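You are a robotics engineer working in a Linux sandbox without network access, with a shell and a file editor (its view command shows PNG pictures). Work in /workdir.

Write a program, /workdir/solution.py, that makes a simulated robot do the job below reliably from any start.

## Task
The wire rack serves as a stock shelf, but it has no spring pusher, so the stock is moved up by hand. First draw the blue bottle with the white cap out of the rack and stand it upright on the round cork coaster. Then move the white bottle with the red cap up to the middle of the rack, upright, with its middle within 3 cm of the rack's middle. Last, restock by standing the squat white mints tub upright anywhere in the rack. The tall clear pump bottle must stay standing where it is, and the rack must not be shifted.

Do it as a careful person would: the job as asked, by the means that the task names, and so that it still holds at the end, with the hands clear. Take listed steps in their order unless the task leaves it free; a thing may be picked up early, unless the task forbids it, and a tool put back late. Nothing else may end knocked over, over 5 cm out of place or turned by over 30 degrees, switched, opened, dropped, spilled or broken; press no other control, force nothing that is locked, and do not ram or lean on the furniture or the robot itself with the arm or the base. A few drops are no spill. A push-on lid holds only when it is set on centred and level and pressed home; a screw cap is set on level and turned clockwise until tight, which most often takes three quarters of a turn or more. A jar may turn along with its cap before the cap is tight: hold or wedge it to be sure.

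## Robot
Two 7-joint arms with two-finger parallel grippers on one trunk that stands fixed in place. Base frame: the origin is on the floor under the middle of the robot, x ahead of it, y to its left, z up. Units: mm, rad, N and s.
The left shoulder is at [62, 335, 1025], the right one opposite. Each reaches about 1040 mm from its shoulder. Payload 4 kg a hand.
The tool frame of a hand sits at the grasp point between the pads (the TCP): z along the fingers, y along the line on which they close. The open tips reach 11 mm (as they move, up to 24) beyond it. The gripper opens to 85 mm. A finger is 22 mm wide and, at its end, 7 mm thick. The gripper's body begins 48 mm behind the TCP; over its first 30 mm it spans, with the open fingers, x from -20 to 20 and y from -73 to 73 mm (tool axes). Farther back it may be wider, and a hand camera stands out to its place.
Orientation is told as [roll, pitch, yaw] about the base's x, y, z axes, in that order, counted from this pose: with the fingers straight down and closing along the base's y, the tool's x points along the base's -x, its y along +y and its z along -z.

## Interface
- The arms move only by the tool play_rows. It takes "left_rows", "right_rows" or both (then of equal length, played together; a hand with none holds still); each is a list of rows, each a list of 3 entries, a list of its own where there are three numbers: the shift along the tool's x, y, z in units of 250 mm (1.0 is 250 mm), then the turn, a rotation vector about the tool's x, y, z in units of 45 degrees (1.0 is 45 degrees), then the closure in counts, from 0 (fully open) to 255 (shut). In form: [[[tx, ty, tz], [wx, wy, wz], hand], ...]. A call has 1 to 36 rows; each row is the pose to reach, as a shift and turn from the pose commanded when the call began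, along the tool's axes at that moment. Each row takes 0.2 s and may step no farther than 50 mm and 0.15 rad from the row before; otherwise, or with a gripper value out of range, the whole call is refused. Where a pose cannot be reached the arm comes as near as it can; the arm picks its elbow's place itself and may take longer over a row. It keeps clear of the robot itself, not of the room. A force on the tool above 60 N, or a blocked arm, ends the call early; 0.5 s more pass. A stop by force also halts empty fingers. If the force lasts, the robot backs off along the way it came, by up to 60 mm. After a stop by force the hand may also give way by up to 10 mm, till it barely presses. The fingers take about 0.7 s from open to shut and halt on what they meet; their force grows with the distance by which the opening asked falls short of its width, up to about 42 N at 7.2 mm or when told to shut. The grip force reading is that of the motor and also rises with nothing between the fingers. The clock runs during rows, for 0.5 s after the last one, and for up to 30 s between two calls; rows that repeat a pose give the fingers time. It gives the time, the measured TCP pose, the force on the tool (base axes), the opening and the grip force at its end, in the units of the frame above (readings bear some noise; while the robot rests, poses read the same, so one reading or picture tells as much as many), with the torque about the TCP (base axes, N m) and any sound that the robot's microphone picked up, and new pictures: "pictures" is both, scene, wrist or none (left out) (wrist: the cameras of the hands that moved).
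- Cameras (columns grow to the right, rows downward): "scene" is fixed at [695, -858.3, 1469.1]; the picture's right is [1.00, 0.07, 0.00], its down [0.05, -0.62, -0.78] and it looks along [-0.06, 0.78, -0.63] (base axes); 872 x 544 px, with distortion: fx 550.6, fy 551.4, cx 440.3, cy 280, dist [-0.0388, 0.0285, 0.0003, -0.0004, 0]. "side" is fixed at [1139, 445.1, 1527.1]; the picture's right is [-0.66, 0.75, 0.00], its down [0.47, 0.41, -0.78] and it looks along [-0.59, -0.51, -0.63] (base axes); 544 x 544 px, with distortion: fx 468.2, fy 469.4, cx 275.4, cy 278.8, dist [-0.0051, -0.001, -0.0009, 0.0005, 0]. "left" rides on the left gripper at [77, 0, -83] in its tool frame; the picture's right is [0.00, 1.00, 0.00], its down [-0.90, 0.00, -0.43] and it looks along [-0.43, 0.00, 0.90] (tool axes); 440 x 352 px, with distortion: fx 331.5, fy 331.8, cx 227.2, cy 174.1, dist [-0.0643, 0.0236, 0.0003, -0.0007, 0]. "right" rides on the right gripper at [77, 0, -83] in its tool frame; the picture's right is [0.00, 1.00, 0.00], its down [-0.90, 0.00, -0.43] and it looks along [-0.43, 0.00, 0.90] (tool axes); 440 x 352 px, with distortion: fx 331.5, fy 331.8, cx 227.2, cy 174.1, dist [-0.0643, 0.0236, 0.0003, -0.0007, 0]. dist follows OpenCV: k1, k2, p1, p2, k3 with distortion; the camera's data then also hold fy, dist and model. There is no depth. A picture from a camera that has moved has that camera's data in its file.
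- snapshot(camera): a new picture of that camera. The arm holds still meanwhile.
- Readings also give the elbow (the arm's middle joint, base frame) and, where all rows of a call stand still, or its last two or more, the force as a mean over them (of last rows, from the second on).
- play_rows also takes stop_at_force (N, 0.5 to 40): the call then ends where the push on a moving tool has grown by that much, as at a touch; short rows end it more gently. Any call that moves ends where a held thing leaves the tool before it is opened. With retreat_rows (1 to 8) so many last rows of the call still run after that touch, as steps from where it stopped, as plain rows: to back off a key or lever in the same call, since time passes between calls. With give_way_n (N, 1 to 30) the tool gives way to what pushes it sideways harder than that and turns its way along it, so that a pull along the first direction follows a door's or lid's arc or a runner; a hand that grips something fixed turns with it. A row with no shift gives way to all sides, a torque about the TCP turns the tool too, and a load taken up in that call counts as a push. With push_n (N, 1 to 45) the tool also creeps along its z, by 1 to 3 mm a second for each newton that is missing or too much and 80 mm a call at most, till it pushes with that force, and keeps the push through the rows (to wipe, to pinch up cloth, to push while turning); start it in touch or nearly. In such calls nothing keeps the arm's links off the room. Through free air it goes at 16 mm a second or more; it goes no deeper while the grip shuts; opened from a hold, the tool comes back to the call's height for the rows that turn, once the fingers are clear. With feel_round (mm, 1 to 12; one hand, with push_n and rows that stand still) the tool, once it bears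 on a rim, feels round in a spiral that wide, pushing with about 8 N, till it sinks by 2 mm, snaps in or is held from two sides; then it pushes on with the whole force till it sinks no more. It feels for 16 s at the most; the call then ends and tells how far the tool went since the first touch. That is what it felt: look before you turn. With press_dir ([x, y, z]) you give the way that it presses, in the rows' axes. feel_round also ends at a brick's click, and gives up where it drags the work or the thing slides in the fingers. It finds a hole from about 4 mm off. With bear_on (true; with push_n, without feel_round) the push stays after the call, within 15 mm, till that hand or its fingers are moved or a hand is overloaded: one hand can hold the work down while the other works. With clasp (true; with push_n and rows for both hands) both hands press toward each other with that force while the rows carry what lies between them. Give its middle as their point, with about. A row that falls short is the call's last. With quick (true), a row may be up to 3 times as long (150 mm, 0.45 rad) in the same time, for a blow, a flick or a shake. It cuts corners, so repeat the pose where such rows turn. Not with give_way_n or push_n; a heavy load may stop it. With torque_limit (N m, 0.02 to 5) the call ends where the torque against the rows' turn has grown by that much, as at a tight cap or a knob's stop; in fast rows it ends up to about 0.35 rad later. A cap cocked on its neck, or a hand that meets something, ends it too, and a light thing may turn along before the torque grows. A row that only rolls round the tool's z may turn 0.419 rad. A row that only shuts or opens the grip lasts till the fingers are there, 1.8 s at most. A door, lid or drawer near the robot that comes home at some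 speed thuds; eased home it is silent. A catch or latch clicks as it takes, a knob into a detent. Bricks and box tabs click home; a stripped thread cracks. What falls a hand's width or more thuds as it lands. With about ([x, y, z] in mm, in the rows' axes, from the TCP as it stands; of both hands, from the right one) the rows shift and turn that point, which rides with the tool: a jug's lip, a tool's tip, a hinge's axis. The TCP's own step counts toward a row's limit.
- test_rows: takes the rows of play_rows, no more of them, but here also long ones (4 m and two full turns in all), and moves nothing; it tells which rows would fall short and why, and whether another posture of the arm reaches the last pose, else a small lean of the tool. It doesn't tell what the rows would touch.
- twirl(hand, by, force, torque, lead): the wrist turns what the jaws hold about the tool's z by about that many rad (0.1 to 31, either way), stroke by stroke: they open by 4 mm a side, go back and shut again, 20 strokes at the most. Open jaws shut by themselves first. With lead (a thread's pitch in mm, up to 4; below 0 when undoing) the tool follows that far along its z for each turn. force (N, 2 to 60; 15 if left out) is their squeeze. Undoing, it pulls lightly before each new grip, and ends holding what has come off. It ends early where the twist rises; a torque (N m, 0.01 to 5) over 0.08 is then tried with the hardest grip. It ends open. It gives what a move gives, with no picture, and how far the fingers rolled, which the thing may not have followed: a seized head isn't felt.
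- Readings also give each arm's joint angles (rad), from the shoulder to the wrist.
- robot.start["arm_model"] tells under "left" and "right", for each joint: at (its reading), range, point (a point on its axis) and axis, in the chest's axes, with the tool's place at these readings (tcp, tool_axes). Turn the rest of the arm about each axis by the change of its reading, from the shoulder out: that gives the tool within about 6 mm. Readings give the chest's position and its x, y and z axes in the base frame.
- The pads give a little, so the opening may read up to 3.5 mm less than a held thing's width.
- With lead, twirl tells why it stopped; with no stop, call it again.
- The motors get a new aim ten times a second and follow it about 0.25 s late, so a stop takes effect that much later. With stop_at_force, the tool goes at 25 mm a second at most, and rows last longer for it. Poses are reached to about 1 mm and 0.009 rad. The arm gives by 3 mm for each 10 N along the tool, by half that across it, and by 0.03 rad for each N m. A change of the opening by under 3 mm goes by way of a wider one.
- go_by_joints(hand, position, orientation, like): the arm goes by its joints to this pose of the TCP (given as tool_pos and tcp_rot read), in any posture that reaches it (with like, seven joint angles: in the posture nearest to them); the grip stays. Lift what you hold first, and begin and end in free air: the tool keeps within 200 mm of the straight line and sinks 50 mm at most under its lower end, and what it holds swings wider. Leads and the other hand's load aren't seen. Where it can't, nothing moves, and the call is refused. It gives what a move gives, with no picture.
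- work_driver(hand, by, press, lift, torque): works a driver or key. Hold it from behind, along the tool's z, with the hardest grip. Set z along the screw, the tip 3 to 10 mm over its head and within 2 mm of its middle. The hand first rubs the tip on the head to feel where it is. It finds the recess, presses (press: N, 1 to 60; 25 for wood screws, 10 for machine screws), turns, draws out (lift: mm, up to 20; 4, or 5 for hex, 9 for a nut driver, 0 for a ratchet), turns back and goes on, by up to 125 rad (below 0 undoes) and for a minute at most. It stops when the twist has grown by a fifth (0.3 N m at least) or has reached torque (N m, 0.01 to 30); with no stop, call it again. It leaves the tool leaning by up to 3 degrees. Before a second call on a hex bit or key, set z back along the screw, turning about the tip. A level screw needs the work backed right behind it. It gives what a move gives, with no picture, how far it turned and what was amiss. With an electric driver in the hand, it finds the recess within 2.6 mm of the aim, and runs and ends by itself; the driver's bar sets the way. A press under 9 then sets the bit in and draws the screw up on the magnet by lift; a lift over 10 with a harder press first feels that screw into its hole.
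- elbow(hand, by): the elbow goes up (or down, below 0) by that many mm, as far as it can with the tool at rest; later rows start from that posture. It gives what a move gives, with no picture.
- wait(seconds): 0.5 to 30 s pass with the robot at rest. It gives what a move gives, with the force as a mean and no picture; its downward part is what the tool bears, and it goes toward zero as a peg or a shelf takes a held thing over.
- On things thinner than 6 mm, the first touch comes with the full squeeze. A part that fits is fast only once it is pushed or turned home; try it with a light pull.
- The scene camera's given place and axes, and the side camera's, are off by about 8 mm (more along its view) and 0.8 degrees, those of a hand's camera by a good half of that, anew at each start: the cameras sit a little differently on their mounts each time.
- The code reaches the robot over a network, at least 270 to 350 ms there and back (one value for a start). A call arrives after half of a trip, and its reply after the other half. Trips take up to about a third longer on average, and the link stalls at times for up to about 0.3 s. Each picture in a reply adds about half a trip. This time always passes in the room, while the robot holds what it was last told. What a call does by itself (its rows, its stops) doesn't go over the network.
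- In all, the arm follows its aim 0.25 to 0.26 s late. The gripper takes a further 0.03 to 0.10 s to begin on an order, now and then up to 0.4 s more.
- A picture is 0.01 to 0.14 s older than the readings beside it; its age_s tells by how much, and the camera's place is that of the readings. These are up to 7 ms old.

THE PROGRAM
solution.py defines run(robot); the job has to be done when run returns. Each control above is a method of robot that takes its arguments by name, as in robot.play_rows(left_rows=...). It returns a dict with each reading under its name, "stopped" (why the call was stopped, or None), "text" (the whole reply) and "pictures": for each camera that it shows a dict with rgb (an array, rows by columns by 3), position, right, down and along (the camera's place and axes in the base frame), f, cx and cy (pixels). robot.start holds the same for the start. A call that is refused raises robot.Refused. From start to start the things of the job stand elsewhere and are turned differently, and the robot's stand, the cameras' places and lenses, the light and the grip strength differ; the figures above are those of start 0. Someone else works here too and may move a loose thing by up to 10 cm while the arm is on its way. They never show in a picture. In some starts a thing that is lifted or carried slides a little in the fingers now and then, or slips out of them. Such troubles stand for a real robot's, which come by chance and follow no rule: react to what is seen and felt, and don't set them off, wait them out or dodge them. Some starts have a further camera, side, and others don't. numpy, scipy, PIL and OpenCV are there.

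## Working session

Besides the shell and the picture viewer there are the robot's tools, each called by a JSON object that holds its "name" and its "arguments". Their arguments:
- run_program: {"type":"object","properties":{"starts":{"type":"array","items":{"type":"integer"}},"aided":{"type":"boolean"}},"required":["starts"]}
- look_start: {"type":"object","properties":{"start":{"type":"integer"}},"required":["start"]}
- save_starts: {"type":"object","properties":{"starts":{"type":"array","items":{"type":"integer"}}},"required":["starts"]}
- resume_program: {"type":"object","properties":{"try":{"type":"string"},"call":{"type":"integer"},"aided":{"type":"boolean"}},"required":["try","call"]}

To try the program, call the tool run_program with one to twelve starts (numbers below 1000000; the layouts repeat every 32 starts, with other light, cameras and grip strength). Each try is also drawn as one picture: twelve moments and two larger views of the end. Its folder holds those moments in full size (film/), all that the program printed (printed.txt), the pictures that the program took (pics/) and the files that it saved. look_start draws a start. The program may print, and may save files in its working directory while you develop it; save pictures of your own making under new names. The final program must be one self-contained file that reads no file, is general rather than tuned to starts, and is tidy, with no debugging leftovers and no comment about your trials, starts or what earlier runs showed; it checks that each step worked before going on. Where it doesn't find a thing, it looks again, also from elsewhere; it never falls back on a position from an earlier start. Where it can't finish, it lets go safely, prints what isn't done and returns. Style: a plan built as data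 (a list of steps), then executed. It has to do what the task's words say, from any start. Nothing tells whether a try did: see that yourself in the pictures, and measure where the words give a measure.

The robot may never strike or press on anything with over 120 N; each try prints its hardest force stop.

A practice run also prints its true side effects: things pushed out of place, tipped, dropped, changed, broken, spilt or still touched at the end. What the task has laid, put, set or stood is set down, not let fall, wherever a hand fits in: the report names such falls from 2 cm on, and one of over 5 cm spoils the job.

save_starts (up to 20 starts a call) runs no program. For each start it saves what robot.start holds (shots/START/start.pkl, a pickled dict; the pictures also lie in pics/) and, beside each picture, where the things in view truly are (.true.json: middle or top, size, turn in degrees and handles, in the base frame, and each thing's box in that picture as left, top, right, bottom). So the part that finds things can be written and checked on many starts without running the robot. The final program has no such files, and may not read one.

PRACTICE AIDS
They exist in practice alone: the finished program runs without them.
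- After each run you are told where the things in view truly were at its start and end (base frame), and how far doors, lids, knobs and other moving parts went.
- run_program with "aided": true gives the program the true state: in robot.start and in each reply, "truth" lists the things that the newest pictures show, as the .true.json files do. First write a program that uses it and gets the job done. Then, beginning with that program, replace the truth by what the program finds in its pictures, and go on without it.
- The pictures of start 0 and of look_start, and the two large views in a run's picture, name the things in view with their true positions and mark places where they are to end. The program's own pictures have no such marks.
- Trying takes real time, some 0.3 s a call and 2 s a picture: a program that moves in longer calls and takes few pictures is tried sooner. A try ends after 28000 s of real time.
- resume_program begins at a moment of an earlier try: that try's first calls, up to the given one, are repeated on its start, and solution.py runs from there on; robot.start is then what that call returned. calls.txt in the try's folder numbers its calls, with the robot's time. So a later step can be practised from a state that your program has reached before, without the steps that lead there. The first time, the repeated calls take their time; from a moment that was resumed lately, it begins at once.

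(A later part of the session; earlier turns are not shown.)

```bash
cd /workdir && cat dev/p3_planning.py
```

```text
# ---------------------------------------------------------------- planning

FINGERS_DOWN = np.diag([1.0, -1, -1])           # with the camera ahead
RANDOM = np.random.default_rng(0)
ORIGIN = Pose(np.zeros(3), np.eye(3))
LEVER = 200.0                                   # mm that count as much as one rad
REACH = 732                                     # from the shoulder to the wrist
FAR = 60.0                                      # a gap wider than this is of no interest
HOVER = 14.0                                    # the straight stretch of a lift or a set-down
UNHOOKING = ((0.1, 0, 3), (0.1, 0, 8), (0.1, 3, 14), (0.1, 7, 24))      # tilt, shift and lift of a caught thing

# The stretches of each thing that may be pinched: (lowest height, highest, width).
HOLDS = {BLUE: ((108, 142, 34), (6, 90, 48)), WHITE: ((108, 142, 37), (6, 90, 52)), TUB: ((4, 61, 51),)}


def to_path(pose):
    """A tool pose as a point of a path: position, lean and twist, all in mm."""
    R = pose.R.reshape(-1, 3, 3)
    lean = swing(-UP, R[:, :, 2])
    twist = heading((turn(-lean) @ R)[:, :, 0])
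    return np.c_[pose.p.reshape(-1, 3), LEVER * lean[:, :2], LEVER * twist].reshape(*pose.p.shape[:-1], 6)


def to_pose(points):
    flat = points.reshape(-1, 6)
    R = turn(flat[:, [3, 4, 4]] * (1, 1, 0) / LEVER) @ about(2, flat[:, 5] / LEVER) @ FINGERS_DOWN
    return Pose(points[..., :3], R.reshape(*points.shape[:-1], 3, 3))


def leaning(azimuth, lean):
    """The tool's axes with its fingers leaning from straight down to an azimuth, camera on top."""
    return about(2, azimuth) @ about(1, -lean) @ FINGERS_DOWN


def reach_margin(hand, pose):
    """Roughly how far (mm) the arm is from the end of its reach or of its wrist's joints."""
    arm = wrist(pose) - shoulder(hand)
    span, along = length(arm), unit(arm)
    bend = np.arccos(np.clip((span ** 2 + FOREARM ** 2 - UPPER_ARM ** 2) / (2 * span * FOREARM), -1, 1))
    forearm = np.cos(bend)[..., None] * along - np.sin(bend)[..., None] * unit(UP - along[..., 2:] * along)
    twist = np.abs(to_path(pose)[..., 5] / LEVER - heading(arm))
    return np.min([REACH - span, span - 300, LEVER * (1.9 - angle_between(forearm, pose.R[..., 2])),
                   LEVER * (2.4 - twist), LEVER * (1.45 - np.abs(heading(arm)))], axis=0)


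@dataclass
class Room:
    """What is known of the table and of what is on it."""
    rack: Pose
    things: dict
    clutter: Clutter
    hands: dict                                 # the pose of each hand

    def replacing(self, thing):
        return replace(self, things={**self.things, thing.name: thing})

    def without(self, name):
        return replace(self, things={key: thing for key, thing in self.things.items() if key != name})

    def gaps(self, poses, spheres):
        """For each pose of a body, its gap to the table, the rack, the clutter and each thing."""
        centres = poses.to_base(spheres[:, :3])
        radii = np.broadcast_to(spheres[:, 3], centres.shape[:-1])
        obstacles = [(self.rack.p, 290, lambda points: rack_distance(self.rack, points)),
                     (self.rack.p, 1000, self.clutter.distance)]
        obstacles += [(thing.middle, 110, thing.distance) for thing in self.things.values()]
        gaps = [centres[..., 2] - TABLE - radii]
        low = gaps[0] < 260
        for middle, size, distance in obstacles:
            near = low & (np.abs(centres[..., 0] - middle[0]) < size + radii + 30)
            near &= np.abs(centres[..., 1] - middle[1]) < size + radii + 30
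            gaps.append(np.full(radii.shape, FAR))
            gaps[-1][near] = distance(centres[near]) - radii[near]
        return np.minimum(np.stack([gap.min(-1) for gap in gaps], -1), FAR)

    def arm_gaps(self, hand, poses):
        """The same for the arm: its forearm to the room, its hand to the other one, and its reach."""
        other = next(pose for name, pose in self.hands.items() if name != hand)
        forearm = wrist(poses) + 70 * unit(shoulder(hand) - wrist(poses))
        to_room = self.gaps(Pose(forearm, poses.R), np.array([[0, 0, 0, 55.0]])).min(-1)
        to_other = np.min([segment_distance(p, other.p, wrist(other)) for p in (poses.p, wrist(poses))], axis=0)
        return np.minimum(np.stack([to_room, to_other - 190, 2 + reach_margin(hand, poses)], -1), FAR)


class Body(NamedTuple):
    """A hand as it moves: how wide it is open, and what it holds (in the tool frame)."""
    hand: str
    opening: float
    load: Thing = None
    nudging: bool = False                       # it may rock a loose thing a little, to keep off the rack

    def gaps(self, room, poses):
        parts = [hand_spheres(round(self.opening))]
        if self.load is not None:
            spheres = thing_spheres(self.load.name)
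            parts.append(np.c_[self.load.pose.to_base(spheres[:, :3]), spheres[:, 3]])
            room = room.without(self.load.name)
        gaps = [room.gaps(poses, part) for part in parts]
        for part in gaps if self.nudging else ():
            part[..., 3:] = np.maximum(part[..., 3:], 6.5 + part[..., 3:] / 3)
        return np.concatenate(gaps + [room.arm_gaps(self.hand, poses)], -1)


def tightness(gaps):
    """The cost of narrow gaps."""
    return (np.exp((6 - np.maximum(gaps, -15)) / 4) + 0.25 * (1 - gaps / FAR) ** 2).sum(-1)


def distances_along(path):
    return np.r_[0, np.cumsum(length(np.diff(path, axis=0)))]


def interpolated(path, marks, wanted):
    return np.column_stack([np.interp(wanted, marks, values) for values in path.T])


def respaced(path, spacing):
    gone = distances_along(path)
    return interpolated(path, gone, line(0, gone[-1] + 1e-6, spacing))


class Passage:
    """The search for a short path with wide gaps, which is as narrow as its ends only close to them."""
    BLOCKED = 1e6

    def __init__(self, room, body, start, goal, least):
        self.room, self.body, self.ends = room, body, np.array([to_path(start), to_path(goal)])
        self.least = least                      # the narrowest gap allowed
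        self.end_gaps = body.gaps(room, to_pose(self.ends))

    def survey(self, points):
        """The cost of each mm of path at these points, and the least gap there."""
        gaps = self.body.gaps(self.room, to_pose(points))
        needed = [gap - 1.5 + 0.08 * length(points - end)[..., None] for gap, end in zip(self.end_gaps, self.ends)]
        blocked = (gaps < np.minimum(np.minimum(*needed), self.least)).any(-1)
        return 1 + 5 * tightness(gaps) + self.BLOCKED * blocked, gaps.min(-1)

    def cost(self, path):
        for spacing in (24, 4):
            densities, gaps = self.survey(respaced(path, spacing))
            if densities.max() > self.BLOCKED:
                return np.inf
            if gaps.min() > 20:
                break
        return distances_along(path)[-1] * densities.mean() + 1e-6

    def corners_round(self, end, other):
        """Points that lead away from one end: along the likely ways out, and at random."""
        R = to_pose(end).R
        ways = [UP, -R[:, 2], UP - R[:, 2], shoulder(self.body.hand) + 300 * UP - end[:3]]
        if self.body.load is not None:
            ways += [0.3 * UP + side * R @ self.body.load.axis for side in (1, -1)]
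        shifts = (unit(np.array(ways))[:, None] * np.array([15, 35, 70, 120, 180])[:, None]).reshape(-1, 3)
        drawn = unit(RANDOM.normal(size=(90, 3)) + UP - R[:, 2] / 2) * np.geomspace(12, 320, 90)[:, None]
        turns = (other - end)[3:] * RANDOM.uniform(size=(90, 1)) * ramp(length(drawn), 40, 200)[:, None]
        return end + np.vstack([np.c_[shifts, 0 * shifts], np.c_[drawn, turns + RANDOM.normal(size=(90, 3)) * drawn / 4]])

    def rough_path(self):
        """The cheapest way over random corners. A stretch is checked only once it is wanted."""
        between = np.linspace(*self.ends, 70) + RANDOM.normal((-40, 0, 130, 0, 0, 0), (80, 80, 70, 20, 20, 20), (70, 6))
        corners = np.vstack([self.ends, self.corners_round(*self.ends), self.corners_round(*self.ends[::-1]), between])
        densities, gaps = self.survey(corners)
        corners, densities, gaps = (values[densities < self.BLOCKED] for values in (corners, densities, gaps))
        spans = length(corners[:, None] - corners)
        doubt = np.maximum(spans - gaps[:, None] - gaps, 0) / 40
        costs, checked = spans * np.sqrt(np.outer(densities, densities)) * (1 + doubt), set()
        while len(checked) < 500:
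            totals, before = dijkstra(costs, indices=1, return_predecessors=True)
            if np.isinf(totals[0]):
                break
            route = [0]
            while route[-1] != 1:
                route.append(before[route[-1]])
            unchecked = {tuple(sorted(pair)) for pair in zip(route, route[1:])} - checked
            if not unchecked:
                return corners[route]
            for a, b in unchecked:
                costs[a, b] = costs[b, a] = self.cost(corners[[a, b]])
            checked |= unchecked
        return None

    def relaxed(self, path, size):
        """The cheapest path through points of a given one, each of which may shift by about that size."""
        fine = respaced(path, 5)
        marks = np.cumsum(1 / np.clip(self.survey(fine)[1], 6, 35))
        points = interpolated(fine, marks, line(marks[0], marks[-1], 0.2))
        leeway = np.minimum(size, length(points[:, None] - self.ends).min(-1) / 4)
        moves = RANDOM.normal(size=(5, 6)) / 2
        options = points[:, None] + leeway[:, None, None] * np.vstack([np.zeros(6), moves, -moves])
        densities = self.survey(options)[0]
        totals, choices = np.zeros(options.shape[1]), []
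        for i in range(1, len(options)):
            steps = length(options[i][:, None] - options[i - 1]) * (densities[i][:, None] + densities[i - 1])
            choices.append((totals + steps).argmin(1))
            totals = (totals + steps).min(1)
        route = [0]
        for choice in choices[::-1]:
            route.append(choice[route[-1]])
        return options[np.arange(len(options)), route[::-1]]

    def smooth(self, path):
        cost = self.cost(path)
        for size in np.geomspace(20, 3, 16):
            trial = self.relaxed(path, size)
            trial_cost = self.cost(trial)
            if trial_cost < cost:
                path, cost = trial, trial_cost
        return path


def unhooking(room, body, start):
    """A thing that stands caught under a wire would take the rack along if it were just lifted.

    Gives the path that tilts it free about its foot and then raises it, or None if it is not caught."""
    if body.load is None:
        return None
    thing, spheres = body.load.carried(ORIGIN, start), thing_spheres(body.load.name)
    lifts = stack([thing.pose.shifted(by * UP) for by in (0, 8, 16)])
    if thing.tilt > 0.3 or thing.foot[2] > TABLE + 9 or room.gaps(lifts, spheres)[:, 1].min() > -3:
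        return None
    options = []
    for way in ring(1, 0, 24):
        moves = [Pose(thing.foot + shift * way + lift * UP, turn(tilt * np.cross(UP, way))) for tilt, shift, lift in UNHOOKING]
        gaps = room.gaps(stack([Pose(move.p, move.R @ thing.pose.R) for move in moves]), spheres)[:, 1]
        options.append((gaps.sum(), [Pose(move.p + move.R @ (start.p - thing.foot), move.R @ start.R) for move in moves]))
    return to_path(stack([start] + max(options, key=lambda option: option[0])[1]))


def find_path(room, body, start, goal):
    """A path between two tool poses, or None. It nudges things only where it has to."""
    lead_in, levels = unhooking(room, body, start), ((2, True), (0, True), (-2, True))
    if lead_in is None:
        lead_in, levels = to_path(start)[None], ((3, False), (1, False), *levels)
    for least, nudging in levels:
        passage = Passage(room, body._replace(nudging=nudging), to_pose(lead_in[-1]), goal, least)
        if distances_along(passage.ends)[-1] < 12:
            return np.vstack([lead_in, passage.ends[1]])
        path = passage.rough_path()
        if path is not None:
            return np.vstack([lead_in[:-1], passage.smooth(path)])
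    return None


class Grip(NamedTuple):
    """A hand, the stretch of a thing that it pinches, and how wide it opens for that."""
    hand: str
    hold: tuple
    opening: float

    def costs(self, room, thing, ways):
        """How tight it is to stand open round a thing in these ways, and to close on it."""
        poses, costs = pinching(thing, ways), np.full(ways.shape[:-1], np.inf)
        possible = (reach_margin(self.hand, poses) > -12) & (poses.R[..., 2, 2] < 0.2)
        if possible.any():
            poses, room = poses.at(possible), room.without(thing.name).replacing(thing)
            closed = room.gaps(poses, finger_spheres(self.hold[2]))
            closed[:, -1] = 3 * closed[:, -1] + 12 + 20 * (closed[:, -1] > -2)
            costs[possible] = tightness(Body(self.hand, self.opening).gaps(room, poses)) + np.exp(3 - closed.min(-1)) / 4
        return costs

    def looseness(self, thing, ways):
        """The cost of a pinch that covers little of the thing, or lies below its middle."""
        height, ahead, lean = (ways[..., [i]] for i in range(3))
        up = np.arange(*self.hold[:2]) + 0.5 - height
        x, z = up * np.sin(lean) - ahead * np.cos(lean), -up * np.cos(lean) - ahead * np.sin(lean)
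        covered = (ramp(np.abs(x), 15, 5) * ramp(np.abs(z - 3), 19, 7)).sum(-1)
        return (16 / (covered + 0.5)) ** 2 + ramp(height[..., 0], thing.height / 2, 0)


class Grasp(NamedTuple):
    """A way to take a thing and to put it down again."""
    cost: float
    grip: Grip
    ways: np.ndarray                            # at the pick and at the place
    goal: "Goal"


class Goal(NamedTuple):
    thing: Thing
    cost: float
    regrip: bool = False                        # only a stop on the way, to take a new grip


def pinching(thing, ways):
    """Tool poses across a thing's axis, each given by the TCP's height and offset ahead, the
    lean from the axis, the side of the camera and the spin round the axis."""
    height, ahead, lean, side, spin = ways.reshape(-1, 5).T
    p = thing.pose.to_base(np.c_[ahead * np.cos(spin), ahead * np.sin(spin), height])
    R = thing.pose.R @ leaning(spin, lean) @ about(2, side)
    return Pose(p.reshape(*ways.shape[:-1], 3), R.reshape(*ways.shape[:-1], 3, 3))


def effort(picks, places):
    """A small cost for turning the hand, which settles the choice where there is room."""
    start, end = to_path(picks)[..., 3:], to_path(places)[..., 3:]
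    return (length(start - end) + length(start - to_path(Pose(UP, leaning(0, 0.7)))[3:]) / 2) / 500


def rough_grasps(room, thing, grip, goals):
    """The best grasp for each goal out of a coarse set."""
    step = np.radians(15)
    ways = grid(line(grip.hold[0] + 15, grip.hold[1], 20), [0], np.arange(0, np.pi, step), (0, np.pi),
                np.arange(0, 2 * np.pi, step))
    ways = ways.reshape(-1, *ways.shape[-2:])
    pick_costs = grip.costs(room, thing, ways) + grip.looseness(thing, ways)
    for goal in goals:
        reached = (reach_margin(grip.hand, pinching(goal.thing, ways)) > 0) & (pinching(goal.thing, ways).R[..., 2, 2] < 0.2)
        kinds = np.argsort(np.where(reached.any(1), pick_costs.min(1), np.inf))[:24]
        totals = (pick_costs[kinds][:, :, None] + grip.costs(room, goal.thing, ways[kinds])[:, None]
                  + effort(pinching(thing, ways[kinds][:, :, None]), pinching(goal.thing, ways[kinds][:, None])))
        for _ in range(2):
            k, i, j = np.unravel_index(totals.argmin(), totals.shape)
            yield Grasp(totals[k, i, j] + goal.cost, grip, ways[kinds[k], [i, j]], goal)
            totals[np.abs(ways[kinds, 0, 2:4] - ways[kinds[k], 0, 2:4]).sum(-1) < 2.5 * step] = np.inf


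def refined(room, thing, grasp):
    """The grasp after a search among ever smaller changes to it."""
    grip = grasp.grip
    for scale in np.geomspace(1, 0.15, 7):
        changes = RANDOM.normal(size=(70, 6)) * (8, 5, 0.15, 0, 0.15, 0.15) * scale * np.arange(70)[:, None] ** 0.3 / 3
        picks, places = grasp.ways[0] + changes[:, :5], grasp.ways[1] + changes[:, [0, 1, 2, 3, 5]]
        totals = (grip.costs(room, thing, picks) + grip.costs(room, grasp.goal.thing, places) + grasp.goal.cost
                  + grip.looseness(thing, picks) + effort(pinching(thing, picks), pinching(grasp.goal.thing, places)))
        best = totals.argmin()
        grasp = grasp._replace(cost=totals[best], ways=np.array([picks[best], places[best]]))
    return grasp


def find_grasps(room, thing, goals):
    """Grasps that serve to bring a thing to one of the goals, the best first."""
    grips = [Grip(hand, hold, hold[2] + 2 * play) for hand in SIDES for hold in HOLDS[thing.name] for play in (9, 4)]
    rough = [grasp for grip in grips for grasp in rough_grasps(room, thing, grip, goals) if np.isfinite(grasp.cost)]
    best = sorted(rough, key=lambda grasp: grasp.cost)[:10]
    return sorted((refined(room, thing, grasp) for grasp in best), key=lambda grasp: grasp.cost)


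def find_place(room, body, goals, near):
    """For a thing in the hand: the goal and the tool pose, close to a given one, to set it down in."""
    options, load = [], body.load
    for goal in goals:
        R = goal.thing.pose.R @ about(2, np.radians(np.arange(0, 360, 3))) @ load.pose.R.T
        poses = Pose(goal.thing.foot - R @ load.foot, R)
        gaps = Body(body.hand, body.opening).gaps(room.without(load.name), poses)
        costs = tightness(gaps) + goal.cost + length(to_path(poses) - to_path(near)) / 150
        options.append((costs.min(), goal, poses.at(costs.argmin())))
    return min(options, key=lambda option: option[0], default=(np.inf, None, None))


def free_goals(room, things, costs):
    """Those of the places for a thing that are free, as goals, the best first. Narrow ones cost more."""
    gaps = [room.without(thing.name).without(COASTER).gaps(thing.pose, thing_spheres(thing.name))[2:] for thing in things]
    goals = [Goal(thing, cost + tightness(gap)) for thing, cost, gap in zip(things, costs, gaps) if gap.min() > 1]
    return sorted(goals, key=lambda goal: goal.cost)


def table_goals(room, name, near, lying=False):
    """Open spots on the table near a point, where a thing can be put down to take a new grip."""
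    spots = grid(np.arange(620, 860, 60), np.arange(-620, 700, 60), [TABLE]).reshape(-1, 3)
    goals, others = [], room.without(name)
    for spot in sorted(spots, key=lambda spot: length(spot - near) + spot[0]):
        space = np.array([[0, 0, 30, 75.0 if lying else 45.0]])
        in_rack = (np.abs((spot - room.rack.p) @ room.rack.R)[:2] < RACK_HALF).all()
        if (in_rack or room.clutter.inside_edge(spot) < space[0, 3] + 20 or others.gaps(Pose(spot, ORIGIN.R), space)[1:].min() < 30
                or any(length(goal.thing.middle - spot) < 150 for goal in goals)):
            continue
        upright = Thing(name, spot, UP)
        if lying:
            goals += [Goal(Thing(name, spot + upright.radius * UP - axis * upright.height / 2, axis), 0)
                      for axis in np.array([(0, 1.0, 0), (0, -1.0, 0)])]
        else:
            goals.append(Goal(upright, length(spot - near) / 500))
    return goals[:4]
```

```bash
cd /workdir && cat dev/p4_robot.py dev/p5_job.py
```

```text
# ---------------------------------------------------------------- the robot's controls

TOOL_AT_ZERO = np.diag([-1.0, 1, -1])           # the tool's axes at zero roll, pitch and yaw
ELBOW_UP = [-0.7, 0.4, 0.0, 1.5, -1.0, 1.4, 1.8]  # joint angles of either arm at rest
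LOW_ELBOW = 1080
MAX_ROWS = 36
NARROW = 12                                     # through narrower gaps the hand feels its way
BUMP, TOUCH = 5, 3                              # N


class Trouble(Exception):
    """Something has not gone as planned."""


def timed(path, gaps_at):
    """A path as one point for each row, slow at its ends, bends and narrows, and which rows are narrow."""
    points = respaced(path, 3)
    gone, ways = distances_along(points), unit(np.gradient(points, axis=0))
    gaps = ndimage.minimum_filter1d(gaps_at(points), 7, mode="nearest")
    bends = length(ways - ndimage.uniform_filter1d(ways, 7, axis=0, mode="nearest"))
    steps = np.clip(np.min([1.2 * gaps - 4, 20 / (length(ways[:, 3:]) + 1e-6), 4 / (bends + 1e-6)], axis=0), 4, 42)
    steps[[0, -1]] = 4
    steps = (steps + np.abs(gone[:, None] - gone)).min(1)
    clock = np.r_[0, np.cumsum(np.diff(gone) / steps[1:])]
    ticks = line(0, clock[-1] + 1e-6, 1)[1:]
    narrow = np.pad(np.interp(ticks, clock, gaps) < NARROW, 2)
    return interpolated(points, clock, ticks), ndimage.binary_closing(narrow, iterations=2)[2:-2]


def cut_short(path, by):
    """A path without its last so many mm."""
    gone = distances_along(path)
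    return interpolated(path, gone, np.r_[gone[gone < gone[-1] - by], max(gone[-1] - by, 0)])


class Rig:
    """The arms and the cameras, in terms of poses and views."""

    def __init__(self, robot):
        self.robot, self.readings = robot, dict(robot.start)
        self.aims = {hand: self.pose(hand) for hand in SIDES}       # the poses last commanded
        self.closures = dict.fromkeys(SIDES, 0)
        self.fixed_cameras = [camera for camera in robot.start["pictures"] if camera not in SIDES]
        self.errors = {camera: np.zeros(6) for camera in (*self.fixed_cameras, *SIDES)}

    def pose(self, hand):
        R = Rotation.from_euler("xyz", self.readings[hand + "_tcp_rot"]).as_matrix() @ TOOL_AT_ZERO
        return Pose(np.array(self.readings[hand + "_tool_pos"], float), R)

    def opening(self, hand):
        return float(np.clip(self.readings[hand + "_opening"], 0, FULL_OPENING))

    def view(self, camera, picture=None):
        spheres = []
        for hand in SIDES:
            pose, elbow, own = self.pose(hand), self.readings[hand + "_elbow"], hand_spheres(round(self.opening(hand)))
            links = np.vstack([line(shoulder(hand), elbow, 30), line(elbow, wrist(pose), 30)])
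            spheres += [np.c_[pose.to_base(own[:, :3]), own[:, 3]], np.c_[links, np.full(len(links), 50)]]
        picture = picture or self.robot.snapshot(camera=camera)["pictures"][camera]
        return View(camera, picture, self.errors, np.vstack(spheres))

    def rows(self, hand, points):
        aim, poses = self.aims[hand], to_pose(points)
        shifts = (poses.p - aim.p) @ aim.R / 250
        turns = Rotation.from_matrix(aim.R.T @ poses.R).as_rotvec() / (np.pi / 4)
        return {hand + "_rows": [[shift, by, self.closures[hand]] for shift, by in zip(shifts.tolist(), turns.tolist())]}

    def reaches(self, hand, path):
        """Whether the arm, from its present posture, can follow a path."""
        gone = distances_along(path)
        points = interpolated(path, gone, np.linspace(0, gone[-1], MAX_ROWS))
        return f"{hand} hand would fall short" not in self.robot.test_rows(**self.rows(hand, points))

    def play(self, hand, points, **options):
        """Plays one row for each point. Gives the reason if that was stopped."""
        for first in range(0, len(points), MAX_ROWS):
            part = points[first:first + MAX_ROWS]
            reply = self.robot.play_rows(**self.rows(hand, part), pictures="none", **options)
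            self.readings.update(reply)
            measured = to_path(self.pose(hand))
            arrived = not reply["stopped"] and length(measured - part[-1]) < 9
            self.aims[hand] = to_pose(part[-1] + 0.25 * (measured - part[-1]) if arrived else measured)
            if not arrived:
                return reply["stopped"] or "the arm fell short"
        return None

    def follow(self, hand, path, gaps_at=lambda points: np.full(len(points), FAR)):
        """Goes along a path from the present pose. Gives the reason if that was stopped."""
        points, narrow = timed(np.vstack([to_path(self.aims[hand]), path]), gaps_at)
        for part in np.split(np.arange(len(points)), np.flatnonzero(np.diff(narrow)) + 1):
            if not narrow[part[0]] and self.readings[hand + "_elbow"][2] < LOW_ELBOW:
                self.readings.update(self.robot.elbow(hand=hand, by=200))
            stopped = self.play(hand, points[part], **({"stop_at_force": BUMP} if narrow[part[0]] else {}))
            if stopped:
                return stopped
        return None

    def set_opening(self, hand, opening):
        self.closures[hand] = int(np.clip(3 * (FULL_OPENING - opening), 0, SHUT))
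        self.play(hand, np.tile(to_path(self.aims[hand]), (2, 1)))

    def swing_to(self, hand, pose):
        """Goes through free air by the joints, into a posture with the elbow up."""
        angles = Rotation.from_matrix(pose.R @ TOOL_AT_ZERO).as_euler("xyz").tolist()
        self.readings.update(self.robot.go_by_joints(hand=hand, position=pose.p.tolist(), orientation=angles,
                                                     like=ELBOW_UP))
        self.aims[hand] = self.pose(hand)


# ---------------------------------------------------------------- the job

STANDOFF = 70                                   # the hand stops so far short of its goal, to look
TOO_TIGHT = 50                                  # the highest cost of a grasp that is tried
ATTEMPTS = 7

# Views for a hand camera: the point looked at (ahead of and outward from the rack's middle), the
# turn away from the shoulder's direction, the tilt from straight down, and the distance.
SURVEY = (((-40, 380), 0, 0.4, 470), ((0, 0), 0.8, 0.7, 450), ((0, 0), 0, 0.3, 420))
WIDER_SURVEY = (((0, 600), 0, 0.6, 560), ((150, 250), 0, 0.7, 560), ((0, 0), -0.35, 0.55, 450),
                ((-120, 150), 0.3, 0.2, 450))


class Step(NamedTuple):
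    task: str
    thing: str
    needs: tuple                                # other things that it depends on
    goals: Callable                             # room -> the places where the thing may be stood
    done: Callable                              # room -> whether it stands where it should


def in_rack_frame(room, point):
    return (point - room.rack.p) @ room.rack.R


def rack_goals(room, name, spots):
    feet = room.rack.to_base(np.array([spot[:3] for spot in spots], float))
    return free_goals(room, [Thing(name, foot, UP) for foot in feet], [spot[3] for spot in spots])


def coaster_top(room):
    return free_goals(room, [Thing(BLUE, room.things[COASTER].point(6), UP)], [0])


def rack_middle(room):
    spots = [(x, y, RAIL_TOP, abs(x) / 3 + (y / 16) ** 2) for x in (0, 4, -4) for y in (0, 11, -11, 21, -21)]
    return rack_goals(room, WHITE, spots)[:3]


def rack_spaces(room):
    on_rails = [(0, side * y, RAIL_TOP, 0) for side in (1, -1) for y in (82, 96)]
    in_gaps = [(x, y, 0, 12) for x in (-55, 55) for y in (-75, 75)]
    return rack_goals(room, TUB, on_rails + in_gaps)[:6]


def stands_on_coaster(room):
    bottle = room.things[BLUE]
    return bottle.tilt < 0.12 and length(bottle.foot - room.things[COASTER].point(6)) < 22


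def stands_in_middle(room):
    bottle = room.things[WHITE]
    return bottle.tilt < 0.12 and length(in_rack_frame(room, bottle.middle)[:2]) < 26


def stands_in_rack(room):
    tub = room.things[TUB]
    return tub.tilt < 0.14 and (np.abs(in_rack_frame(room, tub.foot)) < (100, 118, RAIL_TOP + 6)).all()


PLAN = [
    Step("stand the blue bottle on the coaster", BLUE, (COASTER,), coaster_top, stands_on_coaster),
    Step("move the white bottle to the middle of the rack", WHITE, (), rack_middle, stands_in_middle),
    Step("stand the mints tub in the rack", TUB, (), rack_spaces, stands_in_rack),
]


def rest_pose(hand, target):
    """Out of the way, with the hand's camera toward a point."""
    p = np.array([540.0, 420 * SIDES[hand], 1190])
    return Pose(p, leaning(np.clip(heading(target - p), -0.7, 0.7), 1.05))


def view_pose(hand, middle, offset, turned, tilt, distance):
    target = middle + (offset[0], offset[1] * SIDES[hand], 30)
    azimuth = heading(target - shoulder(hand)) - SIDES[hand] * turned
    R = leaning(azimuth, tilt + CAMERA_PITCH)
    return Pose(target - distance * leaning(azimuth, tilt)[:, 2] - R @ HAND_CAMERA, R)


class Job:
    def __init__(self, robot):
        self.rig, self.room = Rig(robot), None
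        self.hand = None                        # the hand that is at work
        self.grip = self.load = None            # how it grips, and what it holds (in the tool frame)
        self.source = None                      # where that thing came from
        self.lost = set()                       # things that are not where they were last seen

    # -------- looking

    def start(self):
        views = [self.rig.view(camera, picture) for camera, picture in self.rig.robot.start["pictures"].items()]
        middle = rack_pose(*search_rack(views)).p
        for hand in SIDES:
            self.rig.swing_to(hand, rest_pose(hand, middle))
        self.survey(middle)

    def survey(self, middle):
        """Looks at the table from several sides, and from further ones if something is missing."""
        views = [self.rig.view(camera) for camera in self.rig.fixed_cameras]
        for spots in (SURVEY, WIDER_SURVEY):
            for hand in SIDES:
                for spot in spots:
                    self.rig.follow(hand, to_path(view_pose(hand, middle, *spot)))
                    views.append(self.rig.view(hand))
                self.rig.follow(hand, to_path(rest_pose(hand, middle)))
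            place, share = fit_rack(views, search_rack(views), calibrate=True)
            middle = rack_pose(*place).p
            if share > RACK_SHARE:
                rack, things = rack_pose(*place), search_things(views, {})
                self.room = Room(rack, things, Clutter(views, rack, list(things.values())), self.rig.aims)
                self.lost = SHAPES.keys() - things.keys()
                if not self.lost:
                    return
        if self.room is None:
            raise Trouble("the rack is not to be seen")

    def look(self):
        """Checks on every thing with all cameras, and searches for those that have moved."""
        views = [self.rig.view(camera) for camera in self.rig.errors]
        things, rack = dict(self.room.things), self.room.rack
        place, share = fit_rack(views, np.r_[rack.p[:2], heading(rack.R[:, 0])])
        if share < RACK_SHARE:
            place, share = fit_rack(views, search_rack(views))
        if share > RACK_SHARE:
            rack = rack_pose(*place)
        held = set()
        if self.load is not None:
            held.add(self.load.name)
            things[self.load.name] = self.load.carried(ORIGIN, self.rig.pose(self.hand))
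        self.lost = SHAPES.keys() - things.keys()
        for name, thing in things.items():
            others = [other for other in things.values() if other is not thing]
            fit, share = (fit_thing if name in held else locate)(views, thing, others)
            if share is not None and share < LEAST_SHARE[name]:
                self.lost.add(name)
            elif fit.gap_to(thing) > 3:
                things[name] = fit
        if self.lost - held:
            found = search_things(views, {name: things[name] for name in things.keys() - (self.lost - held)})
            things.update(found)
            self.lost -= found.keys() - held
        if held:
            self.load = things[self.load.name].carried(self.rig.pose(self.hand), ORIGIN)
        self.room = replace(self.room, rack=rack, things=things)

    def expect(self, *names):
        for name in self.lost.intersection(names):
            raise Trouble(f"the {name} is not to be seen")

    # -------- moving

    def body(self):
        return Body(self.hand, self.rig.opening(self.hand), self.load)

    def path_to(self, pose):
        path = find_path(self.room, self.body(), self.rig.aims[self.hand], pose)
        if path is None:
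            raise Trouble("there is no free way")
        return path

    def travel(self, path):
        body = self.body()
        stopped = self.rig.follow(self.hand, path[1:], lambda points: body.gaps(self.room, to_pose(points))[:, :-1].min(-1))
        self.check_hold()
        if stopped and length(to_path(self.rig.pose(self.hand)) - path[-1]) > 7:
            raise Trouble(stopped)

    def check_hold(self):
        if self.load is not None and self.rig.opening(self.hand) < self.grip.hold[2] - 9:
            name, self.load = self.load.name, None
            self.lost.add(name)
            self.room = self.room.without(name)
            raise Trouble(f"the {name} has slipped out of the fingers")

    def rest(self):
        """Takes the hand that is at work out of the way."""
        if self.hand is not None:
            pose = rest_pose(self.hand, self.room.rack.p)
            self.travel(self.path_to(pose))
            self.rig.set_opening(self.hand, FULL_OPENING)
            self.rig.swing_to(self.hand, pose)
            self.hand = None

    # -------- taking a thing and putting it down

    def choose(self, step, may_regrip):
        """A grasp that the arm can carry out, and its way there. It may lead to a spot on the table."""
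        room, thing, goals = self.room, self.room.things[step.thing], step.goals(self.room)
        if not goals:
            raise Trouble(f"there is no room for the {step.thing}")
        grasps = find_grasps(room, thing, goals)
        for lying, extra in ((False, 6), (True, 9)):
            if may_regrip and (not grasps or grasps[0].cost > extra + 2):
                spots = table_goals(room, step.thing, goals[0].thing.foot, lying)
                spots = [Goal(spot.thing, spot.cost + extra, True) for spot in spots]
                grasps = sorted(grasps + find_grasps(room, thing, spots), key=lambda grasp: grasp.cost)
        for grasp in (grasp for grasp in grasps if grasp.cost < TOO_TIGHT):
            hand, pick, place = grasp.grip.hand, pinching(thing, grasp.ways[0]), pinching(grasp.goal.thing, grasp.ways[1])
            loaded = Body(hand, grasp.grip.hold[2], thing.carried(pick, ORIGIN))
            there = find_path(room, Body(hand, grasp.grip.opening), self.rig.aims[hand], pick)
            onward = None if there is None else find_path(room, loaded, pick, place.shifted(HOVER * UP))
            if onward is not None and self.rig.reaches(hand, np.vstack([there, onward, to_path(place)])):
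                return grasp, there
        raise Trouble(f"there is no way to take the {step.thing}")

    def take(self, step, grasp, path):
        self.hand, self.grip = grasp.grip.hand, grasp.grip
        planned = self.room.things[step.thing]
        self.rig.set_opening(self.hand, self.grip.opening)
        self.travel(cut_short(path, STANDOFF))
        self.look()
        self.expect(step.thing)
        self.source = self.room.things[step.thing]
        if self.source.gap_to(planned) > 8:
            raise Trouble(f"the {step.thing} has been moved")
        self.travel(self.path_to(pinching(self.source, grasp.ways[0])))
        self.rig.set_opening(self.hand, 0)
        if abs(self.rig.opening(self.hand) - self.grip.hold[2] + 1) > 5:
            self.rig.set_opening(self.hand, self.grip.opening)
            raise Trouble(f"the fingers have missed the {step.thing}")
        self.load = self.source.carried(self.rig.pose(self.hand), ORIGIN)

    def put(self, goals, near):
        """Stands the thing in the hand on one of the goals. Lets go once it is felt and seen to be there."""
        def aim(near):
            cost, goal, place = find_place(self.room, self.body()._replace(opening=self.grip.opening), goals(self.room), near)
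            if cost > TOO_TIGHT:
                raise Trouble(f"there is no room for the {self.load.name}")
            return goal.thing, place

        for _ in range(5):
            goal, near = aim(near)
            path = self.path_to(near.shifted(HOVER * UP))
            if length(path[-1] - path[0]) > STANDOFF + 25:
                self.travel(cut_short(path, STANDOFF - HOVER))
            else:
                self.travel(path)
                touched = self.rig.play(self.hand, line(path[-1], to_path(near.shifted(-7 * UP)), 1.5), stop_at_force=TOUCH)
                self.check_hold()
                self.look()
                thing = self.room.things[self.load.name]
                if touched and any(stands_as(thing, goal.thing) for goal in goals(self.room)):
                    return self.let_go()
                self.travel(np.array([to_path(self.rig.aims[self.hand].shifted(by * UP)) for by in (0, HOVER)]))
            self.look()
        raise Trouble(f"the {self.load.name} could not be set down")

    def let_go(self):
        self.room = self.room.replacing(self.load.carried(ORIGIN, self.rig.pose(self.hand)))
        self.load = None
        self.rig.set_opening(self.hand, self.grip.opening)

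    def recover(self):
        """After trouble: puts down what is held, takes the hand away and looks afresh."""
        if self.hand is not None:
            self.look()
        if self.load is not None:
            name, here = self.load.name, self.rig.aims[self.hand]
            spots = [Goal(self.source, 3)] + table_goals(self.room, name, here.p) + table_goals(self.room, name, here.p, True)
            self.put(lambda room: spots, here)
        self.rest()
        self.look()
        if self.lost:
            self.survey(self.room.rack.p)

    def carry_out(self, step):
        """Works at a step until it is seen to be done. Tells whether it is."""
        regrips = 0
        for attempt in range(ATTEMPTS + 1):
            try:
                if self.hand is not None or self.lost.intersection((step.thing, *step.needs)):
                    self.recover()
                self.expect(step.thing, *step.needs)
                if step.done(self.room) or attempt == ATTEMPTS:
                    return step.done(self.room)
                grasp, path = self.choose(step, may_regrip=regrips < 2)
                self.take(step, grasp, path)
                regrips += grasp.goal.regrip
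                goals = (lambda room: [grasp.goal]) if grasp.goal.regrip else step.goals
                self.put(goals, pinching(grasp.goal.thing, grasp.ways[1]))
                self.rest()
                self.look()
            except (Trouble, self.rig.robot.Refused) as trouble:
                print(f"While trying to {step.task}: {trouble}")
        return False


def stands_as(thing, goal):
    offset = thing.foot - goal.foot
    return length(offset[:2]) < 5.5 and abs(offset[2]) < 6 and angle_between(thing.axis, goal.axis) < 0.09


def run(robot):
    job, undone = Job(robot), list(PLAN)
    job.start()
    while undone and job.carry_out(undone[0]):
        undone.pop(0)
    for step in undone:
        print(f"Not done: {step.task}")
```

```bash
cd /workdir && cat dev/dbg.py; cat brief.sh lg.sh show.sh; cat tmp/scan.py tmp/rk.py; cat dev/e4.py
```

```text
# ===== development only =====
import time as _time, pickle as _pickle, traceback as _tb, functools as _ft
np.set_printoptions(linewidth=220, suppress=True, precision=1)
_T0 = _time.process_time(); _S = {'truth': {}, 't': 0, 'n': 0, 'looks': []}
_NAMES = {BLUE: ('hand lotion bottle', 57.5), WHITE: ('lens cleaner bottle', 57.5), PUMP: ('hand gel bottle', 80), TUB: ('mints tub', 26), COASTER: ('coaster', 3)}
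def LOG(*a):
    with open('log.txt', 'a') as f: print(f"[{_S['n']} {_S['t']:.0f}s cpu{_time.process_time()-_T0:.0f}]", *a, file=f)
_print = print
def print(*a, **k):
    if 'file' not in k: LOG('PRINT', *a)
    _print(*a, **k)
class _Spy:
    def __init__(s, r): s._r = r; s.start = r.start; s.Refused = r.Refused
    def __getattr__(s, name):
        def call(**kw):
            r = getattr(s._r, name)(**kw); _S['n'] += 1; _S['t'] = r.get('time_s', _S['t'])
            for t in r.get('truth') or []:
                if 'centre' in t: _S['truth'][t['name']] = (t, _S['n'])
            if name in ('play_rows', 'go_by_joints', 'elbow'):
                h = kw.get('hand') or ('left' if 'left_rows' in kw else 'right')
                LOG('  ', name[:4], h[0], len(kw.get(h + '_rows', [])), kw.get('stop_at_force', ''), r[h + '_tool_pos'], 'F', r[h + '_ft_force'], 'op', r[h + '_opening'], 'elb', np.round(r[h + '_elbow']).astype(int), 'q', np.array(r[h + '_joint angles']), ('STOP ' + r['stopped'][:150]) if r['stopped'] else '', r.get('sound', r.get('sounds', '')))
            if name == 'test_rows': LOG('   test', r['text'][:300].replace('\n', ' '))
            return r
        return call
def _things(job):
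    out = []
    for n, t in job.room.things.items():
        tr = _S['truth'].get(_NAMES[n][0]); e = ''
        if tr and _S['n'] - tr[1] < 40: e = f" err{t.point(_NAMES[n][1]) - tr[0]['centre']}/{np.degrees(t.tilt) - tr[0].get('tilt', 0):.0f}"
        out.append(f"{n[:4]}{np.round(t.foot - [0, 0, TABLE]).astype(int)}t{np.degrees(t.tilt):.0f}{e}")
    return ' '.join(out) + f' lost={job.lost or ""}'
def _wrap(cls, name, after):
    f = getattr(cls, name) if cls else globals()[name]
    def g(*a, **k):
        t = _time.process_time(); r = f(*a, **k); after(r, _time.process_time() - t, *a, **k); return r
    setattr(cls, name, g) if cls else globals().__setitem__(name, g)
_S['shares'] = []
_wrap(None, 'fit_thing', lambda r, dt, views, start, others, *a, **k: (not a) and (not k.get('upright') or start.name == COASTER) and _S['shares'].append(f"{start.name[:2]}{r[1] if r[1] is None else round(float(r[1]), 2)}/{r[0].gap_to(start):.1f}"))
def _looked(r, dt, job, *a):
    LOG('LOOK', f'{dt:.1f}s', ' '.join(_S['shares']), '|', _things(job)); _S['shares'].clear()
_wrap(Job, 'look', _looked); _wrap(Job, 'survey', _looked)
_wrap(None, 'best_fit', lambda r, dt, *a: LOG('  found', r[0] and (r[0].name, r[0].foot), round(float(r[1]), 2), f'{dt:.1f}s'))
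_wrap(None, 'fit_rack', lambda r, dt, *a, **k: _S['shares'].append(f'R{r[0][:2]}{np.degrees(r[0][2]):.1f}/{r[1]:.2f}') if not k else LOG('  rack', r[0][:2], np.degrees(r[0][2]).round(1), round(r[1], 2)))
def _g(g): return f"{g.grip.hand[0]} c{g.cost:.1f} h{g.ways[0,0]:.0f}{g.ways[0,1]:+.0f} play{(g.grip.opening-g.grip.hold[2])/2} lean{np.degrees(g.ways[0,2]):.0f}{'^' if g.ways[0,3]==0 else 'v'} spin{np.degrees(wrap(g.ways[:,4]))} goal{g.goal.thing.foot}{'R' if g.goal.regrip else ''}"
_wrap(None, 'find_grasps', lambda r, dt, *a: LOG('  grasps', [round(g.cost, 1) for g in r][:5] and np.array([g.cost for g in r]), f'{dt:.1f}s'))
_wrap(Job, 'choose', lambda r, dt, job, step, **k: LOG('CHOSE', step.thing, _g(r[0]), f'{dt:.1f}s'))
def _path(r, dt, room, body, a, b):
    LOG('  path', 'NONE' if r is None else f"L{distances_along(r)[-1]:.0f} c{Passage(room, body, a, b, -9).cost(r):.0f} top{r[:, 2].max():.0f} min{body.gaps(room, to_pose(respaced(r, 4))).min():.1f}", f'{dt:.1f}s ends', body.gaps(room, a).min().round(1), body.gaps(room, b).min().round(1))
    if r is None: _pickle.dump((room.rack, {n: (t.foot, t.axis, t.spout) for n, t in room.things.items()}, room.clutter.field, tuple(body[:2]), body.load and (body.load.name, body.load.foot, body.load.axis), tuple(a), tuple(b)) and ((tuple(room.rack), {n: (t.foot, t.axis, t.spout) for n, t in room.things.items()}, tuple(body[:2]), body.load and (body.load.name, body.load.foot, body.load.axis), tuple(a), tuple(b))), open(f"nopath{_S['n']}.pkl", 'wb'))
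_wrap(None, 'find_path', _path)
_wrap(None, 'find_place', lambda r, dt, *a: LOG('  place', round(r[0], 1), r[1] and r[1].thing.foot))
def _viewed(r, dt, rig, camera, picture=None):
    _S['looks'].append((_S['n'], camera, {k: (cv2.imencode('.png', v)[1] if k == 'rgb' else v) for k, v in r.picture.items()}, {k: v for k, v in rig.readings.items() if k.startswith(('left_', 'right_'))}, {c: e.copy() for c, e in rig.errors.items()}, {k: v[0] for k, v in _S['truth'].items()}))
_wrap(Rig, 'view', _viewed)
_run = run
def run(robot):
    try: _run(_Spy(robot))
    except Exception: LOG(_tb.format_exc()); raise
    finally: _pickle.dump(_S['looks'], open('looks.pkl', 'wb')); LOG('END')
#!/bin/sh
for d in runs/$1_start*; do echo "== $d"; grep -E "CHOSE|PRINT|Error|END|NONE|fall short|STOP|lost=\{" $d/log.txt | grep -v " 3 \[.*as was asked" | sed 's/ elb .*STOP/ STOP/; s/LOOK\(.*\)|.*lost/LOOK\1 lost/' | cut -c1-${2:-200} | head -${3:-14}; done
#!/bin/sh
# lg.sh run start from-pattern lines [width]
sed -n "/$3/,\$p" runs/$1_start$2/log.txt | sed 's/ elb .*\] *STOP.*row \([0-9]*\).*/ STOP \1/; s/ elb .*//; s/: the force on.*//; s/ s cpu[0-9]*//; s/ cpu[0-9]*//' | cut -c1-${5:-200} | head -$4
#!/bin/sh
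# show.sh run start [width]: the log without plain moves
grep -v "^\[[^]]*\]    \(play\|go_b\).*\]  *$" runs/$1_start$2/log.txt | cut -c1-${3:-220}
import sys,re,glob
for pat in sys.argv[1:]:
  for d in sorted(glob.glob(f'/workdir/runs/{pat}*')):
    o=[]; first=True
    for l in open(d+'/log.txt'):
        if 'LOOK' in l:
            if first: first=False; continue
            n=l.split()[0][1:]; head=l.split('|')[0]
            for m in re.finditer(r' (bl|wh|pu|mi|co)([\d.]+|None)/([\d.]+)',head):
                if float(m[3])>(9 if m[1]=='mi' else 6) or (m[2]!='None' and float(m[2])<(0.25 if m[1]=='co' else 0.45)): o.append(f'{n}:{m[0].strip()}')
        if 'CHOSE' in l and re.search(r'\]R',l): o.append('relay')
        if 'PRINT' in l: o.append('P')
    print(d.split('/')[-1],*o[:16])
import sys,pickle,glob,time,re
exec(''.join(open('/workdir/dev/'+f).read() for f in ('p1_geometry.py','p2_vision.py','p3_planning.py','p4_robot.py')))
np.set_printoptions(linewidth=200,suppress=True,precision=1)
def views_of(entries):
    out=[]; errors=entries[-1][4]
    for n,cam,pic,rd,err,tr in entries:
        rig=Rig.__new__(Rig); rig.readings=rd; rig.errors=errors
        out.append(rig.view(cam,{**pic,'rgb':cv2.imdecode(pic['rgb'],1)}))
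    return out
def looks(d):
    L=pickle.load(open(d+'/looks.pkl','rb')); G=[]
    for l in L:
        if l[1]=='scene': G.append([])
        G[-1].append(l)
    return G
if __name__=='__main__':
  for d in sys.argv[1:]:
    G=looks(d); m=re.search(r'rack \[ *([-\d.]+) +([-\d.]+) *\] ([-\d.]+)',open(d+'/log.txt').read()); r0=np.array([float(m[1]),float(m[2]),np.radians(float(m[3]))]); r=r0; print(d,r0*(1,1,57.3))
    for g in G[2:]:
        if len(g)>4: continue
        V=views_of(g); t=time.time(); a,sh=fit_rack(V,r,roughly=False); b,sh2=fit_rack(V,r); tr=g[-1][5].get('wire rack',{})
        print(g[0][0],(a-r0)*(1,1,57.3),round(sh,2),(b-r0)*(1,1,57.3),round(sh2,2),round(time.time()-t,1),tr.get('centre'),tr.get('yaw'),tr.get('tilt'))
        if sh2>0.3 and length((b-r)*(1,1,150))>3: r=b

def run(robot):
    np.set_printoptions(linewidth=220, suppress=True, precision=1)
    rig = Rig(robot); h = 'right'; rig.closures[h] = 255
    start = rig.pose(h)
    def show(tag):
        r = robot.snapshot(camera='side' if 'side' in rig.fixed_cameras else 'scene'); w = robot.wait(seconds=0.6)
        T = {t['name']: t for t in r['truth'] if 'centre' in t}
        f = lambda n: f"{T[n]['centre']}t{T[n].get('tilt')}y{T[n].get('yaw')}" if n in T else '-'
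        print(tag, 'F', w['right_ft_force'], 'W', f('lens cleaner bottle'), 'P', f('hand gel bottle'), 'R', f('wire rack'), T.get('gel pump', {}).get('now'))
    def go(deg, dx, dz):
        foot = np.array([893.0, start.p[1], TABLE]); R = about(1, -np.radians(deg))
        P = Pose(foot + R @ (start.p - foot) + (dx, 0, dz), R @ start.R)
        s = rig.play(h, line(to_path(rig.aims[h]), to_path(P), 3)[1:], stop_at_force=6); show(f'{deg} {dx} {dz} {s and "STOP"}')
    show('start')
    for dz in (3, 6, 9): go(0, 0, dz)
    go(0, 0, 1)
    for a in ((3, 0, 2), (6, 0, 3), (6, 0, 8), (6, -3, 14), (6, -8, 22), (3, -14, 40), (0, -17, 70), (0, -17, 110), (0, -17, 140)): go(*a)
```

```bash
cd /workdir && ./show.sh 012 2034 260 | sed -n '/CHOSE mints/,$p' | sed 's/ elb .*STOP/ STOP/' | cut -c1-260 | head -50; ls runs/012_start2034
```

```text
[77 192s cpu82] CHOSE mints tub r c2.9 h52-1 play9.0 lean32v spin[72.  71.1] goal[819.5 -87.8 778. ] 11.3s
[83 216s cpu84] LOOK 1.9s R[821.1  -6.1]-1.5/0.55 bl0.66/0.2 wh0.81/3.1 pu0.68/2.8 mi0.84/2.4 co0.48/1.6 co0.49/0.0 | blue[844 466   5]t0 whit[818  16  10]t0 pump[876  -8   5]t8 mint[ 770 -221    0]t0 coas[845 465   0]t0 lost=
[83 216s cpu85]   path L69 c202 top876 min8.8 0.8s ends 36.4 8.8
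[86 227s cpu85]   place 0.7 [819.  -88.1 778. ]
[86 227s cpu87]   path L383 c733 top974 min-0.7 1.8s ends -0.7 12.5
[92 234s cpu89] LOOK 2.2s R[820.9  -5.8]-1.5/0.52 bl0.71/0.2 wh0.76/5.3 pu0.74/2.6 mi0.79/5.6 co0.58/1.7 co0.47/0.0 | blue[844 466   5]t0 whit[816  18  13]t0 pump[876  -8   5]t8 mint[807 -95  74]t8 coas[845 465   0]t0 lost=
[92 234s cpu89]   place 4.9 [818.8 -87.8 778. ]
[92 234s cpu90]   path L62 c179 top893 min8.3 1.0s ends 38.1 8.3
[95 246s cpu90]    play r 15 3 [820.1, -92.7, 832.7] F [0.3, -0.5, 0.0] op 51.0 STOP stopped in row 11 (right hand): the force on the tool changed by as much as was asked; the commanded pose now lies 
[99 246s cpu92] LOOK 1.9s R[821.2  -5.8]-1.4/0.51 bl0.79/0.3 wh0.81/2.7 pu0.69/1.6 mi0.51/17.5 co0.57/1.7 co0.58/0.1 | blue[844 466   5]t0 whit[816  18  13]t0 pump[876  -8   5]t8 mint[818 -72  22]t17 coas[845 465   0]t0 lost=
[104 252s cpu95] LOOK 2.2s R[821.2  -5.7]-1.4/0.51 bl0.79/0.3 wh0.83/2.9 pu0.7/1.3 mi0.55/12.9 co0.58/1.6 co0.58/0.1 | blue[844 466   5]t0 whit[816  18  13]t0 pump[876  -8   5]t8 mint[817 -82  27]t13 coas[845 465   0]t0 lost=
[104 252s cpu95]   place 0.8 [ 818.9 -101.7  778. ]
[104 252s cpu96]   path L53 c220 top854 min9.9 1.0s ends 9.9 13.5
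[107 264s cpu96]    play r 15 3 [817.2, -101.7, 833.4] F [0.5, 0.3, 0.7] op 51.0 STOP stopped in row 12 (right hand): the force on the tool changed by as much as was asked; the commanded pose now lies
[111 264s cpu98] LOOK 2.1s R[821.2  -5.6]-1.4/0.51 bl0.79/0.2 wh0.83/3.0 pu0.74/1.8 mi0.54/5.2 co0.57/1.6 co0.58/0.0 | blue[844 466   5]t0 whit[816  18  13]t0 pump[876  -8   5]t8 mint[ 818 -105   14]t8 coas[845 465   0]t0 lost=
[116 270s cpu100] LOOK 2.0s R[821.   -5.8]-1.4/0.51 bl0.79/0.3 wh0.83/2.8 pu0.73/2.5 mi0.55/3.0 co0.59/1.6 co0.59/0.0 | blue[844 466   5]t0 whit[816  18  13]t0 pump[876  -8   5]t8 mint[ 820 -106   29]t12 coas[845 465   0]t0 lost=
[116 270s cpu100]   place 2.9 [819.  -87.8 778. ]
[116 270s cpu101]   path L48 c210 top851 min7.3 1.1s ends 14.3 7.3
[118 280s cpu101]    play r 15 3 [821.1, -93.6, 832.4] F [-0.5, -0.5, 0.6] op 51.0 STOP stopped in row 11 (right hand): the force on the tool changed by as much as was asked; the commanded pose now li
[122 280s cpu103] LOOK 1.8s R[821.1  -6. ]-1.4/0.52 bl0.65/0.3 wh0.83/3.7 pu0.71/2.3 mi0.49/14.2 co0.45/1.6 co0.45/0.0 | blue[844 466   5]t0 whit[816  18  13]t0 pump[876  -8   5]t8 mint[820 -76  20]t17 coas[845 465   0]t0 lost=
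[127 286s cpu105] LOOK 2.1s R[821.1  -5.9]-1.4/0.52 bl0.65/0.3 wh0.83/3.1 pu0.72/1.7 mi0.54/12.2 co0.46/1.6 co0.47/0.0 | blue[844 466   5]t0 whit[816  18  13]t0 pump[876  -8   5]t8 mint[820 -85  26]t6 coas[845 465   0]t0 lost=
[127 286s cpu106]   place 1.0 [819.2 -87.9 778. ]
[127 286s cpu106]   path L34 c189 top849 min6.1 0.8s ends 6.1 12.6
[129 296s cpu106]    play r 15 3 [819.9, -90.3, 831.7] F [-0.3, 0.2, 1.2] op 51.0 STOP stopped in row 13 (right hand): the force on the tool changed by as much as was asked; the commanded pose now lie
[133 296s cpu108] LOOK 1.8s R[821.1  -5.7]-1.4/0.50 bl0.79/0.3 wh0.83/3.0 pu0.73/2.2 mi0.75/3.0 co0.58/1.7 co0.56/0.0 | blue[844 466   5]t0 whit[816  18  13]t0 pump[876  -8   5]t8 mint[819 -88  11]t0 coas[845 465   0]t0 lost=
[134 302s cpu110]   path L820 c1046 top1190 min8.3 1.8s ends 8.3 60.0
[142 316s cpu112] LOOK 1.9s R[821.5  -5.9]-1.3/0.58 bl0.8/0.4 wh0.83/3.4 pu0.76/1.0 mi0.75/2.1 co0.53/1.4 co0.52/0.1 | blue[844 466   5]t0 whit[816  18  13]t0 pump[876  -8   5]t8 mint[819 -88  11]t0 coas[845 465   0]t0 lost=
[142 316s cpu112] END
calls.txt
film
film.png
log.txt
looks.pkl
pics
printed.txt
solution.py
```

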